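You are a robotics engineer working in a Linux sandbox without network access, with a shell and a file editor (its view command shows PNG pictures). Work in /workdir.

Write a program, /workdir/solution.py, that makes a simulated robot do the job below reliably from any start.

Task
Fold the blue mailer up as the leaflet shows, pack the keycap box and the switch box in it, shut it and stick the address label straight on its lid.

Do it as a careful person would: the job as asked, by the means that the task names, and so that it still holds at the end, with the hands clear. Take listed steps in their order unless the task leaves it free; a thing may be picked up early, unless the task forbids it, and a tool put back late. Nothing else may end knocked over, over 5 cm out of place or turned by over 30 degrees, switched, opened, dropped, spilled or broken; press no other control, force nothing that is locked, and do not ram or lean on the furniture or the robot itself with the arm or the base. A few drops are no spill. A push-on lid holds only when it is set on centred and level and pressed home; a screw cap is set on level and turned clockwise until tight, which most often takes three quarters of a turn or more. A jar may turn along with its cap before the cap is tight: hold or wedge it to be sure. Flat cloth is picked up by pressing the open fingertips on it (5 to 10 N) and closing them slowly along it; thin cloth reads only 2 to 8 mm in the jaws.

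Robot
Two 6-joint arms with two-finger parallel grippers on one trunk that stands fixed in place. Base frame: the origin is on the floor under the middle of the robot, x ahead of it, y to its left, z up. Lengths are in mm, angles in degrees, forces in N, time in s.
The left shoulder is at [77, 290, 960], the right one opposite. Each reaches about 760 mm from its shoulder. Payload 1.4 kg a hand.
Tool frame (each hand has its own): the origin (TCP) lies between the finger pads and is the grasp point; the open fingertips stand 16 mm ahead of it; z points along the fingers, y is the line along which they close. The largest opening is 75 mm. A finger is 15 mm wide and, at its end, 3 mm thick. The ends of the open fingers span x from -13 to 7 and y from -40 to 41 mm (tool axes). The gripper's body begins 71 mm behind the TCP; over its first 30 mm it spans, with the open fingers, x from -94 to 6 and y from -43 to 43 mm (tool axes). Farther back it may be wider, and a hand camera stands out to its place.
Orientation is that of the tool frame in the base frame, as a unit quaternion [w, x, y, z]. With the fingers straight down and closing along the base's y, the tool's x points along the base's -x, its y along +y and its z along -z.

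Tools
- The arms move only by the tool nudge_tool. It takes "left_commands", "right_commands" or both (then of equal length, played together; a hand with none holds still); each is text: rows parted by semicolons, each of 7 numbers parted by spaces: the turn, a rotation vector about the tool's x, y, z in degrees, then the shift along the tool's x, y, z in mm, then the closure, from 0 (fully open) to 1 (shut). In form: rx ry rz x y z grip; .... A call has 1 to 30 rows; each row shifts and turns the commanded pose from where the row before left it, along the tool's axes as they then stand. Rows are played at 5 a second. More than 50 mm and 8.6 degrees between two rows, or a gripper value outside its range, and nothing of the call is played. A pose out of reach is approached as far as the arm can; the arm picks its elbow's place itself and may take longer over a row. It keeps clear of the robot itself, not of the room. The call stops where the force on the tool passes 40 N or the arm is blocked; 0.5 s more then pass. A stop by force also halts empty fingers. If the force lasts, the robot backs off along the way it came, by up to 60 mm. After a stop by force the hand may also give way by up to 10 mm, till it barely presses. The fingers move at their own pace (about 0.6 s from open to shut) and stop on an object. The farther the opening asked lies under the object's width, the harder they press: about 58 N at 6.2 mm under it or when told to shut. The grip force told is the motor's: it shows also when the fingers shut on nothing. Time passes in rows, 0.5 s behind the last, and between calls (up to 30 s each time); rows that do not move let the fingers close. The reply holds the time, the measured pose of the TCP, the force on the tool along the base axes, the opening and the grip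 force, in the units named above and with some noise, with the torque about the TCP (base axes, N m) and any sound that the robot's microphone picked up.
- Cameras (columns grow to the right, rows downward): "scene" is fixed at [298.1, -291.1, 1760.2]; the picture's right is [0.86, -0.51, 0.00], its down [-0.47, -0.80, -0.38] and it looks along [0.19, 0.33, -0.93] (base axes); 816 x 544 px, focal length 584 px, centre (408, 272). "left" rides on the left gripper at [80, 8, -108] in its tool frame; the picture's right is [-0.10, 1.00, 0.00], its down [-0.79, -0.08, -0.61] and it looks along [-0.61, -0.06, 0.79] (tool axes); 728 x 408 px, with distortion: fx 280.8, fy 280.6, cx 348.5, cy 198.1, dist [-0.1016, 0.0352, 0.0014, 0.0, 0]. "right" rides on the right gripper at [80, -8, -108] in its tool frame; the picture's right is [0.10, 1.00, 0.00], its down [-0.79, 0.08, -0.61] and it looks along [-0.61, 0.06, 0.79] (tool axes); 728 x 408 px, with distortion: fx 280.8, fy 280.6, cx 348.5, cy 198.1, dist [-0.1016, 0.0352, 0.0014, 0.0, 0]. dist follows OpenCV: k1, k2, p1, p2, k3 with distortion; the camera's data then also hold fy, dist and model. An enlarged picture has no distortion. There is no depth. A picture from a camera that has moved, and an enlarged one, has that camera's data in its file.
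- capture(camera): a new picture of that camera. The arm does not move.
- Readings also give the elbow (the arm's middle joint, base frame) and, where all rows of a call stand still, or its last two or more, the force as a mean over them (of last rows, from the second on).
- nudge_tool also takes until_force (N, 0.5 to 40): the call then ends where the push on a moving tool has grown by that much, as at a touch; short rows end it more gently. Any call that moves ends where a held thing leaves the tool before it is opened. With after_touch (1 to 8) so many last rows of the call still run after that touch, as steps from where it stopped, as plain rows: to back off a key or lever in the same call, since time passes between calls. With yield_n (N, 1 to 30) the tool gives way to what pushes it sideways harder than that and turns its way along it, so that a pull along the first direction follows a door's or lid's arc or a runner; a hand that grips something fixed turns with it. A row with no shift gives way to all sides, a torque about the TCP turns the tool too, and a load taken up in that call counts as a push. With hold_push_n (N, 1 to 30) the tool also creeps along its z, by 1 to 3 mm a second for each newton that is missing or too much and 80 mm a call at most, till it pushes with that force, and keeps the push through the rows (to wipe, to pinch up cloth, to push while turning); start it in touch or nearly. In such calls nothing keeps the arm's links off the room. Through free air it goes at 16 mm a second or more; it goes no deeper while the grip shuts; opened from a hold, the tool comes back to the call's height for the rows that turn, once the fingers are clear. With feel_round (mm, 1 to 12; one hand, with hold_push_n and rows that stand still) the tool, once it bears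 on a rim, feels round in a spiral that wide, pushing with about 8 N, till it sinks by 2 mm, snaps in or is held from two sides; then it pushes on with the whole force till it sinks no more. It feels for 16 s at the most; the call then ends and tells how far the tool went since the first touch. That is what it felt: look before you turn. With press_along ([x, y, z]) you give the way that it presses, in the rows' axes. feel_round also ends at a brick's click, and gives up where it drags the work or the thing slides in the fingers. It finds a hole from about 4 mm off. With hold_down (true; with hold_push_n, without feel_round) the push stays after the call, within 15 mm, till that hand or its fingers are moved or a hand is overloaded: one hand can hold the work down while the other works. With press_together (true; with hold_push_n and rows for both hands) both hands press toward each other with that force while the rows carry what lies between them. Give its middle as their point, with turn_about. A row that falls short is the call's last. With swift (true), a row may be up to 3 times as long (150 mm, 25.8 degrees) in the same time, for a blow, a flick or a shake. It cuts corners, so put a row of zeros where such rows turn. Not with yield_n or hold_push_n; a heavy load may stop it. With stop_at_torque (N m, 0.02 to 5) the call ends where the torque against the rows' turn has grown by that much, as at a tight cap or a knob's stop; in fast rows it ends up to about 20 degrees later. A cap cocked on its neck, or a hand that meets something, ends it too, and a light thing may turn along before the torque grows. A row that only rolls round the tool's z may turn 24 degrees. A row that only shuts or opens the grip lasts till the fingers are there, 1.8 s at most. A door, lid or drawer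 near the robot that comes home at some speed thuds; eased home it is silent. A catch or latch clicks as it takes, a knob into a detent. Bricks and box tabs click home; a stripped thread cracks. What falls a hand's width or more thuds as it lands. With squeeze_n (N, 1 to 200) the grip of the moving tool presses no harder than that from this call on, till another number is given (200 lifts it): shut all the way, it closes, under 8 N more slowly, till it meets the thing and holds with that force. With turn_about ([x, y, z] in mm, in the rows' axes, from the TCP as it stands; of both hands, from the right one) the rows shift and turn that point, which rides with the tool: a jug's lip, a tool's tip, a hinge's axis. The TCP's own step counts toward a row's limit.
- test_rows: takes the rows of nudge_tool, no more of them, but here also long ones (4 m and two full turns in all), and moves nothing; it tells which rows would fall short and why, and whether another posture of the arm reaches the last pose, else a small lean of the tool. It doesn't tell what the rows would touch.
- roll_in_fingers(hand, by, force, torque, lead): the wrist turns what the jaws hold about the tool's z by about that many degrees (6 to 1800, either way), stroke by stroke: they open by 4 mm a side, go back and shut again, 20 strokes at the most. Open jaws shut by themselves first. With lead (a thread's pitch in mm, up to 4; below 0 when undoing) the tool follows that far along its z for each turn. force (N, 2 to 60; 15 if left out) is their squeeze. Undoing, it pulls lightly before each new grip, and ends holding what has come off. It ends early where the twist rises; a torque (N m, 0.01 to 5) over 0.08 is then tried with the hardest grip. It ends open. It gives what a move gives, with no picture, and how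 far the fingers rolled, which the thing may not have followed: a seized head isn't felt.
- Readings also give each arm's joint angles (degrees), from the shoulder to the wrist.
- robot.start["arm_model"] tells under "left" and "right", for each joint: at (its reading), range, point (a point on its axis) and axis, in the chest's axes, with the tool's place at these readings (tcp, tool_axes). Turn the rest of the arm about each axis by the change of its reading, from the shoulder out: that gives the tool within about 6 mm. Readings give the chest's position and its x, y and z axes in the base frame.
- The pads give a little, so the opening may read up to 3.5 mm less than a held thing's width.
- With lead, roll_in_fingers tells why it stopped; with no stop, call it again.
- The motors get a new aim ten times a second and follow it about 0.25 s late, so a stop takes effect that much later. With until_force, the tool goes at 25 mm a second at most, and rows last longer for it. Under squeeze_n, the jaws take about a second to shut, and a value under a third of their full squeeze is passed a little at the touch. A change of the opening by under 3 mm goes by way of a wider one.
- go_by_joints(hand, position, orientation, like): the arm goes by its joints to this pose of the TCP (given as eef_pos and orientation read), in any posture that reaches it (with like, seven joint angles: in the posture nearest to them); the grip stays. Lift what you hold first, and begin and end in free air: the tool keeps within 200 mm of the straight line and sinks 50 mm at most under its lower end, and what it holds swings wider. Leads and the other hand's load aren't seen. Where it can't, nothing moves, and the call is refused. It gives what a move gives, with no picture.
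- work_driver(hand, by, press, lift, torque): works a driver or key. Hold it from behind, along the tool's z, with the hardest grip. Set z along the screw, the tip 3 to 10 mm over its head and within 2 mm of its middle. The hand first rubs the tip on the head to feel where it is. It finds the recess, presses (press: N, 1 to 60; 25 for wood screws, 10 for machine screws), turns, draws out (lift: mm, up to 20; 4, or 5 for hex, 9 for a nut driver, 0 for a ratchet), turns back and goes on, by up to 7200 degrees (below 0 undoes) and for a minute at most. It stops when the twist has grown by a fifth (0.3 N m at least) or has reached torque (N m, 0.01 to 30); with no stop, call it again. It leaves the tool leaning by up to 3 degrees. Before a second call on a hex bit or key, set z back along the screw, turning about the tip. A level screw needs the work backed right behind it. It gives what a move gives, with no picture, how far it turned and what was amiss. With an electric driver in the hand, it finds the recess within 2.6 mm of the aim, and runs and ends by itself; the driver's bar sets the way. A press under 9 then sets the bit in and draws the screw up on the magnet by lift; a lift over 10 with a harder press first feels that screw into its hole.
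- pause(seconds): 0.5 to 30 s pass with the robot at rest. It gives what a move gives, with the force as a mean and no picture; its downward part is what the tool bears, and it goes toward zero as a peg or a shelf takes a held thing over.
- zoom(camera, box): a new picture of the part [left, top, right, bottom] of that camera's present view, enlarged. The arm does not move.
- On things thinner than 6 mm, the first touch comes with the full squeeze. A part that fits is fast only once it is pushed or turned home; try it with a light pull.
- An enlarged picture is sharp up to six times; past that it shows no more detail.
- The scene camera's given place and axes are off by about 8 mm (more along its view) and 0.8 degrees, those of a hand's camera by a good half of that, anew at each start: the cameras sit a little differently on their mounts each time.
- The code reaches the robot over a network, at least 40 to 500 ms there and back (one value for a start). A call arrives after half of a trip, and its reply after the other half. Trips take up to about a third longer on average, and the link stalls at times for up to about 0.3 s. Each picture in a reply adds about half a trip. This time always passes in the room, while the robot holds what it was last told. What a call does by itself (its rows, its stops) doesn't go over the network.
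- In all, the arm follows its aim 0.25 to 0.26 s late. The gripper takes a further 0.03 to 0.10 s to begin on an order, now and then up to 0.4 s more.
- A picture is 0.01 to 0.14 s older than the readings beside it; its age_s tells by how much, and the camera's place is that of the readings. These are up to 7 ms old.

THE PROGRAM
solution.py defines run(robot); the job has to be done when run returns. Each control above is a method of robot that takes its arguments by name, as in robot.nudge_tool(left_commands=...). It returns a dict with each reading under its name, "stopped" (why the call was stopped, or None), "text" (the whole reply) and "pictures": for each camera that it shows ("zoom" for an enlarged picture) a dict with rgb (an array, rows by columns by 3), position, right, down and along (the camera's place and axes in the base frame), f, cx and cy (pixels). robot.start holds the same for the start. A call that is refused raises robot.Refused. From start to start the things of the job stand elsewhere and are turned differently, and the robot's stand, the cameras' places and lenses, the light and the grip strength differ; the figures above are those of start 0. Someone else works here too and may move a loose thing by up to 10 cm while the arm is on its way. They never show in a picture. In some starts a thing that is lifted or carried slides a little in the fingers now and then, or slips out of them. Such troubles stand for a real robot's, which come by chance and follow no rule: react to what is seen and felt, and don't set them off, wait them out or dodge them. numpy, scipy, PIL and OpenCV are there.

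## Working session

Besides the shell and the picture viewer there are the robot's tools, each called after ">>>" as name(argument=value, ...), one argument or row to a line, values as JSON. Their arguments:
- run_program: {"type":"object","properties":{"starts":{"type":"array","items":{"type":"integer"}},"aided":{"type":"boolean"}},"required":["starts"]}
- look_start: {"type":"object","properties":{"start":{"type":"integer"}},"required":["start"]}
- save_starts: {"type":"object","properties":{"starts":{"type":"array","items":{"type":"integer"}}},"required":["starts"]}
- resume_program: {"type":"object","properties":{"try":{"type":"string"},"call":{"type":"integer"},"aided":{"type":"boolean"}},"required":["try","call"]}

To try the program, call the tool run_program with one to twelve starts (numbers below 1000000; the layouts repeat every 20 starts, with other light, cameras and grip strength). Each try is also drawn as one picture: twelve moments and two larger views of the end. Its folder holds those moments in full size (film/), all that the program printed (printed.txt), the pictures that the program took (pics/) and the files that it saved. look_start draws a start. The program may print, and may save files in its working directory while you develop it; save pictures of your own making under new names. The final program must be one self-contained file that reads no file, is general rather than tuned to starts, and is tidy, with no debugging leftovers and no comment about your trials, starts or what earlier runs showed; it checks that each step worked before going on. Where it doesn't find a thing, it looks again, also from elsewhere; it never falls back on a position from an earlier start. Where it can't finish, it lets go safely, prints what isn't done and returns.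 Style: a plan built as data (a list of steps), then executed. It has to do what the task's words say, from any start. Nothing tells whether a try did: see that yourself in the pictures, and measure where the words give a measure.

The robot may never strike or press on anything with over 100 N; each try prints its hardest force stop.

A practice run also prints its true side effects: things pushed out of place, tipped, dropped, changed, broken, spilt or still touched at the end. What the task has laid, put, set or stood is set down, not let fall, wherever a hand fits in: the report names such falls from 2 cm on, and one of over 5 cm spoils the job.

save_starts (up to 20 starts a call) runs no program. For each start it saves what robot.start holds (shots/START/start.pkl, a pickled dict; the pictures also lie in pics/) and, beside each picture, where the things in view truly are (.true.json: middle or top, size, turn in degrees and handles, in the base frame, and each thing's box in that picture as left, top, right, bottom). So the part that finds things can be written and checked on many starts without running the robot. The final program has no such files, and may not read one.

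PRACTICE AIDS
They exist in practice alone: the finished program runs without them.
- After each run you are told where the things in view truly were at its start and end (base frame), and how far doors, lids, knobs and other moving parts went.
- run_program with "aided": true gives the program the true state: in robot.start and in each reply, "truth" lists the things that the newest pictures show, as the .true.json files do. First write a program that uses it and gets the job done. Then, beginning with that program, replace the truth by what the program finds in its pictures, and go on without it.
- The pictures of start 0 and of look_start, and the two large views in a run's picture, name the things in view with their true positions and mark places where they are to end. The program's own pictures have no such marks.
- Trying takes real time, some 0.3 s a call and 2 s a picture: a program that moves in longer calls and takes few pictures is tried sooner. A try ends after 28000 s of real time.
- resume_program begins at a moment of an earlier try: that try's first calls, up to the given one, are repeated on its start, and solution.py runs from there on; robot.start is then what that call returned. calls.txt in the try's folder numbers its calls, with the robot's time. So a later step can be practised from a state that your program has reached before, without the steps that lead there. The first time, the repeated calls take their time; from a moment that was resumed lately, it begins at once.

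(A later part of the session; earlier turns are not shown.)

```bash
cd /workdir && W=230 ./sum; for d in runs/131_*; do tail -1 $d/log.txt | cut -c1-150; done
```

```text
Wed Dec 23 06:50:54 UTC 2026
131_start39: ## 20 lay the label on the lid call 544 t 1163.9 cpu 115
      TROUBLE 12 Trouble("the side's tab didn't click home") ['fold_side:self.press_home(side)', 'press_home:raise Trouble("the side\'s tab didn\'t cli']
      TROUBLE 12 Trouble("the side's tab didn't click home") ['fold_side:self.press_home(side)', 'press_home:raise Trouble("the side\'s tab didn\'t cli']
      ! 389 ['heard: thud']
      TROUBLE 14 Trouble("the switch box isn't where it was") ['pack:self.pick_box(name, side, frame, lean)', 'pick_box:self.approach_box(name, side, aim.but(45', 'approach_box:raise Trouble(f"the {name} isn\'t where i']
      TROUBLE 20 Trouble("the label isn't on the lid") ['lay_label:self.label_site = self.label_on_lid()', 'label_on_lid:raise Trouble("the label isn\'t on the li']
      TROUBLE 20 Trouble("the label isn't on the lid") ['lay_label:self.label_site = self.label_on_lid()', 'label_on_lid:raise Trouble("the label isn\'t on the li']
      TROUBLE 20 Trouble("the label isn't on the lid") ['lay_label:self.label_site = self.label_on_lid()', 'label_on_lid:raise Trouble("the label isn\'t on the li']
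      TROUBLE 20 Trouble("the label isn't on the lid") ['lay_label:self.label_site = self.label_on_lid()', 'label_on_lid:raise Trouble("the label isn\'t on the li']
      TROUBLE 20 Trouble("the label isn't on the lid") ['lay_label:self.label_site = self.label_on_lid()', 'label_on_lid:raise Trouble("the label isn\'t on the li']
131_start41: ## 22 DONE call 593 t 1225.9 cpu 139
      ! 250 ['stopped in row 7 (left hand): the force on the tool passed its limit at 40 N (the readings are from after the stop); the commanded pose is now the measured one']
      TROUBLE 11 Stopped('the left arm was stopped (stopped in row 7 (left hand): the force on the tool passed its limit at 40 N (the readings are from after the stop); the commanded pose is now the measured one)') ['fold_side:self.stro
      ! 271 ['stopped in row 8 (left hand): the force on the tool passed its limit at 40 N (the readings are from after the stop); the commanded pose is now the measured one']
      TROUBLE 11 Stopped('the left arm was stopped (stopped in row 8 (left hand): the force on the tool passed its limit at 40 N (the readings are from after the stop); the commanded pose is now the measured one)') ['fold_side:self.stro
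      ! 292 ['stopped in row 8 (left hand): the force on the tool passed its limit at 40 N (the readings are from after the stop); the commanded pose is now the measured one']
      TROUBLE 11 Stopped('the left arm was stopped (stopped in row 8 (left hand): the force on the tool passed its limit at 40 N (the readings are from after the stop); the commanded pose is now the measured one)') ['fold_side:self.stro
      ! 353 ['heard: click', 'stopped in row 7 (right hand): the arm was blocked; the commanded pose is now the measured one']
      TROUBLE 17 Trouble('the wing sprang back') ['fold_wing:self.confirm(other, [wing], 84, 120, "th', 'confirm:raise Trouble(complaint)']
131_start42: ## 5 raise the front wall call 161 t 321.0 cpu 38
      TROUBLE 4 NoRoom() ['bend_flap:tilt, x, side = self.choose(work, tilts,', "ch2:def ch2(b,*a,**k): r=ch(b,*a,**k);say(' ", 'choose:raise NoRoom']
      TROUBLE 5 Trouble("the left hand can't get there") ['raise_front:self.approach(side, way)', 'approach:self.reach(side, aims)', 'reach:self.travel(side, aims[0], self.blocks()']
      TROUBLE 5 Trouble("the left hand didn't get hold of the card") ['raise_front:self.bring(work(stance, lean, side), bra', 'bring:self.shift(work, site.place)', 'shift:return move(handle, work)']
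      TROUBLE 5 Trouble("the left hand didn't get hold of the card") ['raise_front:self.bring(work(stance, lean, side), bra', 'bring:self.shift(work, site.place)', 'shift:return move(handle, work)']
      TROUBLE 5 Trouble("the left hand didn't get hold of the card") ['raise_front:self.bring(work(stance, lean, side), bra', 'bring:self.shift(work, site.place)', 'shift:return move(handle, work)']
      TROUBLE 5 Trouble("the left hand didn't get hold of the card") ['raise_front:self.bring(work(stance, lean, side), bra', 'bring:self.shift(work, site.place)', 'shift:return move(handle, work)']
131_start48: ## 11 fold the left side call 394 t 719.7 cpu 127
      ! 131 ['stopped in row 27 (left hand): the arm was blocked (hand on something outside); the commanded pose is now the measured one']
      TROUBLE 6 Stopped('the left arm was stopped (stopped in row 27 (left hand): the arm was blocked (hand on something outside); the commanded pose is now the measured one)') ['bend_flap:opening = min(self.pinch(side, levering,', 'pin
      ! 150 ['stopped in row 27 (left hand): the arm was blocked (hand on something outside); the commanded pose is now the measured one']
      TROUBLE 6 Stopped('the left arm was stopped (stopped in row 27 (left hand): the arm was blocked (hand on something outside); the commanded pose is now the measured one)') ['bend_flap:opening = min(self.pinch(side, levering,', 'pin
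      TROUBLE 7 NoRoom() ['lift_lid:side = self.lead_lid(0, 7, 2)', 'lead_lid:self.bring([], tuck_hold(side, self.beli', 'bring:raise NoRoom']
      TROUBLE 7 NoRoom() ['lift_lid:side = self.lead_lid(0, 7, 2)', 'lead_lid:self.bring([], tuck_hold(side, self.beli', 'bring:raise NoRoom']
      TROUBLE 7 NoRoom() ['lift_lid:side = self.lead_lid(0, 7, 2)', 'lead_lid:self.bring([], tuck_hold(side, self.beli', 'bring:raise NoRoom']
      TROUBLE 7 NoRoom() ['lift_lid:side = self.lead_lid(0, 7, 2)', 'lead_lid:self.bring([], tuck_hold(side, self.beli', 'bring:self.shift(work, site.place)']
      TROUBLE 9 Trouble('an ear sprang back') ['fold_ears:self.confirm(other, [f"{side} {wall} ear', 'confirm:raise Trouble(complaint)']
      TROUBLE 10 Trouble('an ear sprang back') ['fold_ears:self.confirm(other, [f"{side} {wall} ear', 'confirm:raise Trouble(complaint)']
      TROUBLE 11 NoRoom() ['fold_side:lean, = self.choose(work, LID_LEANS)', "ch2:def ch2(b,*a,**k): r=ch(b,*a,**k);say(' ", 'choose:raise NoRoom']
      TROUBLE 11 NoRoom() ['fold_side:lean, = self.choose(work, LID_LEANS)', "ch2:def ch2(b,*a,**k): r=ch(b,*a,**k);say(' ", 'choose:raise NoRoom']
      TROUBLE 11 NoRoom() ['fold_side:lean, = self.choose(work, LID_LEANS)', "ch2:def ch2(b,*a,**k): r=ch(b,*a,**k);say(' ", 'choose:raise NoRoom']
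      TROUBLE 11 NoRoom() ['fold_side:self.bring(work(lean), lid_hold(other, l', 'bring:self.shift(work, site.place)', 'shift:return move(handle, work)']
      ! 478 ["left hand out of reach, approached as far as the arm can: row 5 (row 5: the arm would meet the robot's body; short by 4.0 mm and 1.0 degrees)"]
      ! 480 ['stopped in row 1 (left hand): the force on the tool passed its limit at 40 N (the readings are from after the stop); the commanded pose is now the measured one']
      TROUBLE 11 Stopped('the left arm was stopped (stopped in row 1 (left hand): the force on the tool passed its limit at 40 N (the readings are from after the stop); the commanded pose is now the measured one)') ['fold_side:self.pres
131_start49: ## 19 take the label call 591 t 1247.9 cpu 165
      TROUBLE 11 Trouble("the mailer isn't where it was") ['fold_side:self.bring(work(lean), lid_hold(other, l', 'bring:self.take_hold(hold)', 'take_hold:self.approach(hold.side, hold.way)']
      TROUBLE 11 Trouble("the right hand didn't get hold of the card") ['fold_side:self.bring(work(lean), lid_hold(other, l', 'bring:self.take_hold(hold)', 'take_hold:self.close_on(hold)']
      TROUBLE 14 Trouble("the switch box isn't between the jaws") ['pack:self.pick_box(name, side, frame, lean)', 'pick_box:raise Trouble(f"the {name} isn\'t between']
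      TROUBLE 14 Trouble("the switch box isn't where it was") ['pack:side, frame, lean = self.grip_for(name, ', 'grip_for:self.slide_box(name, lambda sites: rooms', 'slide_box:self.approach_box(name, hold.side, hold.']
      TROUBLE 14 Trouble("the switch box isn't where it was") ['pack:side, frame, lean = self.grip_for(name, ', 'grip_for:self.slide_box(name, lambda sites: rooms', 'slide_box:self.approach_box(name, hold.side, hold.']
      TROUBLE 17 Trouble('the wing sprang back') ['fold_wing:self.confirm(other, [wing], 84, 120, "th', 'confirm:raise Trouble(complaint)']
      TROUBLE 18 Trouble("the lid isn't shut") ['shut:raise Trouble("the lid isn\'t shut")']
      TROUBLE 19 Trouble("the mailer isn't where it was") ['take_label:self.bring(label_work(*self.labelling))', 'bring:self.shift(work, site.place)', 'shift:return move(handle, work)']
      TROUBLE 19 Trouble("the mailer isn't where it was") ['take_label:self.bring(label_work(*self.labelling))', 'bring:self.shift(work, site.place)', 'shift:return move(handle, work)']
      TROUBLE 19 Trouble("the mailer isn't where it was") ['take_label:self.bring(label_work(*self.labelling))', 'bring:self.shift(work, site.place)', 'shift:return move(handle, work)']
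      TROUBLE 19 Trouble("the mailer can't be made out") ['recover:raise Trouble("the mailer can\'t be made ']
      TROUBLE 19 Trouble("the mailer can't be made out") ['recover:raise Trouble("the mailer can\'t be made ']
131_start51: ## 22 DONE call 511 t 1045.7 cpu 87
131_start55: ## 5 raise the front wall call 56 t 91.4 cpu 8
      TROUBLE 5 NoRoom() ['raise_front:stance, lean, side = self.choose(work, (', "ch2:def ch2(b,*a,**k): r=ch(b,*a,**k);say(' ", 'choose:raise NoRoom']
      TROUBLE 5 NoRoom() ['raise_front:self.bring(work(stance, lean, side), bra', 'bring:self.shift(work, site.place)', 'shift:move(last, work)']
      ! 196 ['right hand out of reach, approached as far as the arm can: row 14 (row 14: the arm would meet the other arm; short by 28.0 mm and 3.0 degrees)']
      TROUBLE 5 Stopped('the right arm was stopped (out of reach)') ['raise_front:self.approach(side, way)', 'approach:self.reach(side, aims)', 'reach:self.travel(side, aims[0], self.blocks()']
      ! 233 ['right hand out of reach, approached as far as the arm can: row 3 (row 3: the arm would meet the other arm; short by 13.0 mm and 0.0 degrees)']
      TROUBLE 5 Stopped('the right arm was stopped (out of reach)') ['raise_front:self.stroke(side, [way[-5].but(-4 * Y), ', 'stroke:self.move(side, [aim.placed(self.arms[si', 'move:self.play(side, self.steps(side, aims, s']
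      ! 234 ['left hand out of reach, approached as far as the arm can: row 1 (row 1: the arm would meet the other arm; short by 16.0 mm and 3.0 degrees)']
      TROUBLE 5 Trouble('the front wall leans out') ['raise_front:self.confirm(side, ["front"], 75, 96, "t', 'confirm:raise Trouble(complaint)']
131_start57: ## 22 DONE call 505 t 1070.9 cpu 98
      TROUBLE 13 Trouble("the keycap box isn't where it was") ['pack:self.pick_box(name, side, frame, lean)', 'pick_box:self.approach_box(name, side, aim.but(45', 'approach_box:raise Trouble(f"the {name} isn\'t where i']
131_start59: ## 22 DONE call 515 t 1081.7 cpu 109
      TROUBLE 10 Trouble('an ear sprang back') ['fold_ears:self.confirm(other, [f"{side} {wall} ear', 'confirm:raise Trouble(complaint)']
131_start65: ## 22 DONE call 496 t 891.0 cpu 87
131_start72: ## 22 DONE call 528 t 993.5 cpu 87
      ! 115 ['stopped in row 7 (right hand): the force on the tool passed its limit at 40 N (the readings are from after the stop); the commanded pose is now the measured one']
      TROUBLE 6 Stopped('the right arm was stopped (stopped in row 7 (right hand): the force on the tool passed its limit at 40 N (the readings are from after the stop); the commanded pose is now the measured one)') ['bend_flap:self.str
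      ! 173 ['stopped in row 7 (right hand): the force on the tool passed its limit at 40 N (the readings are from after the stop); the commanded pose is now the measured one']
      TROUBLE 6 Stopped('the right arm was stopped (stopped in row 7 (right hand): the force on the tool passed its limit at 40 N (the readings are from after the stop); the commanded pose is now the measured one)') ['bend_flap:self.str
      TROUBLE 19 Trouble("the mailer didn't come along") ['take_label:self.bring(label_work(*self.labelling))', 'bring:self.shift(work, site.place)', 'shift:return move(handle, work)']
131_start80: ## 22 DONE call 464 t 828.0 cpu 69
  620 peek failed 451,81,-120 err -2,-4,-1 RT=83/88 RI=96/91
     label  {'centre': [416.0, 56.0, 798.0], 'yaw': -60.0, 'tilt': 3} rel 24,-0,57 0.0 {'front': 89}
  234 peek failed 216,108,-73 err 17,3,0 tuck=91/13
  481 peek failed 368,75,-87 err -7,-3,1 back=67/91 lid=1/9 tuck=13/1 LFE=86/90 LBE=98/90 LO=0/90 LT=0/75 LI=0/104
  624 peek failed 440,-21,-79 err 4,0,2 LW=95/73 RT=83/88
     label  {'centre': [418.0, 31.0, 798.0], 'yaw': -115.0, 'tilt': 3} rel 21,-8,57 0.0 {'front': 89}
  271 peek failed 352,92,-99 err 5,3,0 
     label  {'centre': [426.0, 14.0, 798.0], 'yaw': -64.0, 'tilt': 3} rel 29,-0,57 -1.0 {'lid': 91, 'front': 87}
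     label  {'centre': [444.0, 82.0, 797.0], 'yaw': -117.0, 'tilt': 3} rel 23,-11,56 0.0 {'front': 89}
     label  {'centre': [400.0, 5.0, 798.0], 'yaw': -56.0, 'tilt': 3} rel 26,-1,57 0.0 {'lid': 91, 'front': 88}
     label  {'centre': [440.0, 57.0, 798.0], 'yaw': -62.0, 'tilt': 3} rel 24,-0,57 -2.0 {'lid': 91, 'front': 85}
     label  {'centre': [418.0, 63.0, 798.0], 'yaw': -56.0, 'tilt': 3} rel 18,1,57 0.0 {'lid': 91, 'tuck': 88, 'front': 89}
```

```bash
cd /workdir && wc -l src/*.py && sed -n 1,330p src/job.py
```

```text
   141 src/belief.py
   333 src/bench.py
   134 src/find.py
   783 src/job.py
   121 src/kin.py
    87 src/model.py
   221 src/motion.py
   184 src/room.py
   264 src/strokes.py
   204 src/vision.py
  2472 total


# ---------------------------------------------------------------- the steps

WALL_ANGLES = np.arange(0, 100, 2.0)
TUCK_BENDING = ("tuck", 48, (40, 30))
LID_OUTCOMES = [{"lid": angle, "tuck": 88 if angle > 60 else 66} for angle in (90, 72, 55, 38, 20)]


def box_block(name, top):
    size = BOXES[name][0]
    return Block(top @ pose(p=(0, 0, -size[2] / 2)), size)


def feeder_block(label):
    return Block(label @ pose(p=(0, LABEL_TO_FEEDER, -FEEDER[2] / 2)), FEEDER)


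def while_held(side, aims, hold):
    """The work of making a stroke while the other hand has a hold."""
    return [(side, aims, hold.aim), (hold.side, hold.way, None)]


def label_work(pin, grip):
    side, _, lean = grip
    laying, other = label_laying(side, lean), OTHER[side]
    return [(side, laying + [laying[-1].but(-40 * Y)], None), (other, label_hold(other, pin).way, laying[-1])]


class Job(Bench):
    """The steps of the job. Each raises Trouble unless it has seen, heard or felt that it worked."""

    def __init__(self, robot):
        super().__init__(robot)
        self.cramped = False
        self.shut_site = self.labelling = self.label_site = None

    def attempt(self, name, step, arguments, again=False):
        """Try a step once; gives whether it worked."""
        try:
            if again:
                self.recover()
            step(self, *arguments)
        except (Trouble, self.robot.Refused) as trouble:
            self.cramped = isinstance(trouble, NoRoom)
            print(f"Could not {name}: {trouble}.")
            return False
        finally:
            self.berth = NO_LOAD
        self.doubts, self.least_room, self.shyness = [{}], LEAST_ROOM, 0.0
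        return True

    def recover(self):
        """Get ready to try a step again."""
        self.belief.loosen("mailer", (10, 10, 4))
        if "clutter" in self.things and not self.locate():
            raise Trouble("the mailer can't be made out")
        self.doubts = [{}]
        if self.cramped:
            self.make_room()

    def make_room(self):
        """A flat blank gets its tuck flap stood up, by which it can be turned. Else the boxes are set aside, and less room must do."""
        with contextlib.suppress(NoRoom):
            if self.angle("front") < 60 and self.angle("tuck") < 40:
                return self.bend_flap(*TUCK_BENDING)
        self.least_room -= 3
        try:
            self.clear_boxes(150)
        except Trouble:
            self.berth = NO_LOAD
            self.let_go()

    def find_blank(self):
        for side in SIGN:
            self.reset(side, self.parking[side])
        view = self.picture("scene")
        T, _ = find_mailer(view, self.camera(view), standing(WORKSPACE), {}, 320, np.arange(-180, 180, 4))
        self.belief.expect("mailer", site_of(T), (8, 8, 3))
        if not self.look("scene"):
            raise Trouble("the flat mailer isn't in sight")
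        self.survey(view)

    def survey(self, view=None):
        """Find what else stands on the table."""
        view = view or self.picture("scene")
        camera = self.camera(view)
        for name, (size, _) in BOXES.items():
            top, match = find_box(view, camera, standing(WORKSPACE, size[2]), name, 450)
            if match > 0.6:
                self.things[name] = box_block(name, top)
        label, match = find_label(view, camera, standing(WORKSPACE, FEEDER[2]), 420, np.arange(-180, 180, 6), True)
        if match > 0.72:
            self.things.update(feeder=feeder_block(label), label=Block(label, (*LABEL, 10)))
        panels = [apply(self.belief.mailer(), EDGES[name][0]) for name in PANELS]
        self.things["clutter"] = Clutter(view, camera, panels, [thing.corners() for name, thing in self.things.items() if name != "clutter"])

    def find_things(self):
        """Survey the table anew, search for what is hidden, and slide boxes off the blank."""
        self.survey()
        hidden = [name for name in [*BOXES, "label"] if name not in self.things]
        for name in hidden:
            if name in BOXES:
                self.sight_box(name)
            else:
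                self.sight_label()
        if hidden:
            self.let_go()
            self.survey()
        for _ in range(2):
            self.clear_boxes(8)

    def sight_fingertips(self, side):
        """Hold the open fingertips over the blank till the hand's camera sees them plainly."""
        for y, lean, azimuth in itertools.product((50, 0), (-8, 8, 22), (90, 60, 120, 20)):
            sight = 60 * np.tan(np.radians(31 + lean))
            aim = hand(side, (sight * sin(azimuth), y - sight * cos(azimuth), 60), (azimuth, 0, lean), JAWS)
            if self.margin(side, [aim], self.belief.mailer()) > 10:
                self.reach(side, [aim])
                if self.see_fingertips(side):
                    return
                self.look(side)
                self.belief.loosen(side + " mount", (1, 1, 1, 0.1, 0.1, 0.1))
        raise Trouble(f"the {side} hand's camera doesn't see the fingertips")

    def calibrate(self, side):
        """Look at the blank from several sides, to learn where the hand truly is."""
        self.sight_fingertips(side)
        stances = itertools.product((-60, -15, 30, 75, 120), (-28, 0, 30), (-8, 15, 42))
        poses = np.array([self.belief.mailer() @ hand(side, (0, 60, 0), stance).back(100).T for stance in stances])
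        joints, room = inverse(side, poses)[0], self.margin(side, [Aim(np.eye(4), JAWS)], poses)
        novelty = np.where(np.minimum(room, clearance(arm_balls(side, joints, JAWS), [TABLE]) - 15) > 12, 1000.0, -1)
        looks = int(self.look(side))
        for _ in range(10):
            novelty = np.minimum(novelty, np.linalg.norm((joints - self.arms[side].q) * (1, 1, 1, 1, 1.5, 0.4), axis=1))
            self.reach(side, [Aim(np.eye(4), JAWS)], poses[novelty.argmax()])
            looks += self.look(side)
            if looks > 5:
                return self.park(side)
        raise Trouble(f"the {side} hand's camera didn't see enough")

    def handles(self):
        """The holds by which the mailer can be moved as it now is: grips if there is room for one, else fingertips pressed on it."""
        grips = [wall_hold(side) for side in SIGN if self.angle("front") > 60]
        grips += [tuck_hold(side, self.belief.angles()) for side in SIGN if self.angle("front") <= 60 and self.angle("tuck") > 40]
        grips += [lid_hold(side, lean, self.belief.angles()) for side in SIGN for lean in LID_LEANS
                  if self.angle("back") > 62 and self.angle(side + " wing") < 30]
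        grips += [tuck_end_hold(side, lean, self.belief.angles()) for side in SIGN for lean in TUCK_LEANS
                  if "back" in self.belief.locked and self.angle("lid") < 30 < self.angle("tuck")]
        if self.angle("lid") > 75:
            return [top_hold(side) for side, arm in self.arms.items() if not len(arm.load)]
        if any(self.angle("back") > 30 or self.margin(grip.side, grip.way, self.belief.mailer()) > 0 for grip in grips):
            return grips
        return [floor_hold(side) for side in SIGN]

    def rate(self, work, *choices, dragged=False):
        """The best score that a site has for some work, and the arguments, one of each choice, that give it."""
        best, chosen = -40.0, None
        for arguments in itertools.product(*choices):
            site = self.site_for(work(*arguments), dragged, best + 1)
            if site:
                best, chosen = site.score, arguments
        return best, chosen

    def choose(self, work, *choices):
        """The arguments with which some work is best done; earlier ones count for more."""
        _, chosen = self.rate(work, *choices, dragged=not any(self.exits.values()) and self.handles()[0].force > 0)
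        if chosen is None:
            raise NoRoom
        return chosen

    def shift(self, work, place):
        """Move the mailer to a site for some work; in two stages if no handle can be reached both here and there."""
        def move(handle, work):
            self.take_hold(handle)
            self.carry(handle.side, work + [(handle.side, handle.way, None)])
            self.leave(handle.side)

        handles, frames = self.handles(), np.array([self.belief.mailer(), standing(place)])
        rooms = np.array([self.margin(handle.side, handle.way, frames) for handle in handles]).clip(max=16)
        for i in np.argsort(-rooms.min(1), kind="stable"):
            handle = handles[i]
            if rooms[i, 0] > self.least_room and self.site_for(work + [(handle.side, handle.way, None)], handle.force > 0):
                return move(handle, work)
        first, last = (handles[i] for i in (rooms + rooms[:, ::-1] / 20).argmax(0))
        move(first, [(last.side, last.way, None)])
        move(last, work)

    def bring(self, work, hold=None):
        """Move the mailer to where there is room for some work, and take a hold on it there. Gives whether it had to be moved."""
        work = work + ([(hold.side, hold.way, None)] if hold else [])
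        now, handles = self.belief.mailer(), self.handles()
        site = self.site_for(work, handles[0].force > 0)
        if not site:
            raise NoRoom
        carries = hold and any(np.allclose(hold.aim.T, handle.aim.T) for handle in handles) and self.margin(hold.side, hold.way, now) > 3
        elsewhere = not np.allclose(site.place, site_of(now))
        if elsewhere and not carries:
            self.shift(work, site.place)
        if hold:
            self.take_hold(hold)
        if carries:
            self.carry(hold.side, work)
        return elsewhere

    def bend_flap(self, flap, enough, tilts):
        """Nip a flap between its edge and its crease and lever it up, a little higher each time."""
        def work(tilt, x, side):
            return [(side, nip_landing(side, flap, x)[::3] + [nip(side, flap, x, tilt)], None)]

        manners = itertools.cycle(((-5, 12), (-4, 10), (-5.5, 14), (-4.5, 8), (-3.3, 12), (-6.5, 12)))
        slant, squeeze = next(manners)
        for count in range(20):
            before = self.angle(flap)
            if before >= enough:
                return
            if not count or self.site_for(work(tilt, x, side), stay=True).room < self.least_room:
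                tilt, x, side = self.choose(work, tilts, (25, -25), SIGN)
                self.bring(work(tilt, x, side))
                self.approach(side, nip_landing(side, flap, x))
            landing, levering = nip_landing(side, flap, x, slant), nip_levering(side, flap, x, slant, tilt)
            self.reach(side, landing + levering[::5])
            self.exits[side] = [(0, 0, 0), (0, 0, 55)]
            self.stroke(side, landing, 100)
            if before < 12:
                self.grasp(side, levering[0], squeeze, 44)
            opening = min(self.pinch(side, levering, squeeze) + 10, JAWS)
            self.stroke(side, [levering[-1].but(3 * Z, opening), levering[-1].but(15 * Z, opening), landing[0]], 150)
            self.exits[side] = []
            self.belief.loosen(flap, 10)
            self.inspect(side, {flap: WALL_ANGLES})
            if self.angle(flap) < before + 3:
                slant, squeeze = next(manners)
        raise Trouble("the flap doesn't stay up")

    def raise_front(self):
        """Push the front wall in as far as it goes, so that it springs back to upright."""
        def work(stance, lean, side):
            return while_held(side, front_push(side, lean, now)[::2], braced_hold(OTHER[side], stance))

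        now = self.angle("front")
        stance, lean, side = self.choose(work, ((15, 48, 5), (0, 36, -5)), (16, 28), SIGN)
        way = front_push(side, lean, now)
        self.bring(work(stance, lean, side), braced_hold(OTHER[side], stance))
        self.approach(side, way)
        self.doubts = [{"front": angle} for angle in (20, 40, 60, 80)]
        self.belief.expect("front", 82, 6)
        self.stroke(side, way[:-4], 50)
        for aim in way[-4:]:
            self.stroke(side, [aim], 50)
        self.wait(6)
        self.stroke(side, [way[-5].but(-4 * Y), way[-5].but((0, -20, 45))], 300)
        self.leave(OTHER[side])
        self.confirm(side, ["front"], 75, 96, "the front wall leans out")

    def lead_lid(self, first, last, seconds):
        """Lead the lid by its tuck flap along a part of its arc, keep it there and come back with it."""
        def work(stance, lean, side, first=first, last=last):
            return while_held(side, lid_arc(side, lean)[last:first:-2], flap_hold(OTHER[side], stance))

        def gripping(side):
            return [(side, tuck_hold(side, self.belief.angles()).way, None)]

        choices = ((0, 32, 22), (0, 32, -5)), (3, 18)
        side = next((side for side, arm in self.arms.items() if self.exits[side] and not arm.aim.force.any()), None)
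        if not side:
            side = max(SIGN, key=lambda side: self.rate(gripping, [side])[0] + self.rate(work, *choices, [side], [4], [11])[0])
            self.bring([], tuck_hold(side, self.belief.angles()))
        stance, lean, _ = self.choose(work, *choices, [side])
        arc = lid_arc(side, lean)
        self.carry(side, work(stance, lean, side))
        self.take_hold(flap_hold(OTHER[side], stance))
        self.doubts = [{"back": back, "lid": 4, "tuck": tuck} for back in (0, 20, 40, 60, 80) for tuck in (10, 50)]
        with contextlib.suppress(Stopped):
            self.stroke(side, arc[first:last + 1], 100)
        self.wait(seconds)
        self.stroke(side, [aim.but() for aim in arc[last - 1:last // 2:-1]], 150)
        return side

    def lift_lid(self):
        """Bend the back wall till the lid stays clear of the table."""
        side = self.lead_lid(0, 7, 2)
        for crease, angle, spread in (("back", 58, 5), ("lid", 3, 4), ("tuck", 47, 5)):
            self.belief.expect(crease, angle, spread)
        self.park(OTHER[side])

    def raise_back(self):
        """Lead the lid over to the front as far as it goes, so that the back wall springs back to upright."""
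        side = self.lead_lid(4, 11, 9)
        self.exits[side] = [(0, 0, 0), (0, -22, 55)]
        self.leave(side)
        for crease, angle, spread in (("back", 80, 5), ("lid", 6, 4), ("tuck", 12, 10)):
            self.belief.expect(crease, angle, spread)
        self.leave(OTHER[side])
        self.peer(side, apply(self.belief.mailer(), (0, 0, 70)))
        self.confirm(side, ["back"], 74, 96, "the back wall leans out")

    def fold_ears(self, side):
        """Sweep the ears of one side in, while the other hand holds the front wall upright."""
        other = OTHER[side]
        held = wall_grip(other, 88).but(force=(0, 0, -4))
        sweeps = {"front": ear_sweep(side, "front", 88), "back": ear_sweep(side, "back", self.angle("back"))}
        self.bring([(side, sweeps["front"] + sweeps["back"], held)], wall_hold(other))
        self.stroke(other, [held])
        self.belief.expect("front", 88, 2)
        for wall, sweep in sweeps.items():
            ear = f"{side} {wall} ear"
            if self.angle(ear) < 82:
                self.approach(side, sweep)
                self.stroke(side, sweep)
                self.wait(4)
                self.stroke(side, [aim.but() for aim in sweep[-2:3:-1]] + [sweep[4].but(mirrored(side, (30, 0, 50)))], 150)
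                self.belief.expect(ear, 90, 8)
                self.belief.loosen("mailer", (2, 2, 1.5))
        self.leave(other)
        self.belief.expect("front", 81, 2)
        self.belief.expect("back", 68, 5)
        self.peer(other, apply(self.belief.mailer(), mirrored(side, (30, 0, 50))))
        self.confirm(other, [f"{side} {wall} ear" for wall in sweeps], 80, 120, "an ear sprang back")

    def press_home(self, side):
        """Squeeze a rolled side flat, ease the jaws till it swells a little, and slide them down it till its tab is heard to click."""
        clicks = self.clicks
        for count in range(6):
            if count:
                self.pinch(side, [side_grip(side, 11)] * 6, 60)
                self.stroke(side, [side_grip(side, 11, 14), side_grip(side, 26, 14)])
            tight = self.pinch(side, [side_grip(side, 21)] * 6, 60)
            if tight < 5:
                break
```

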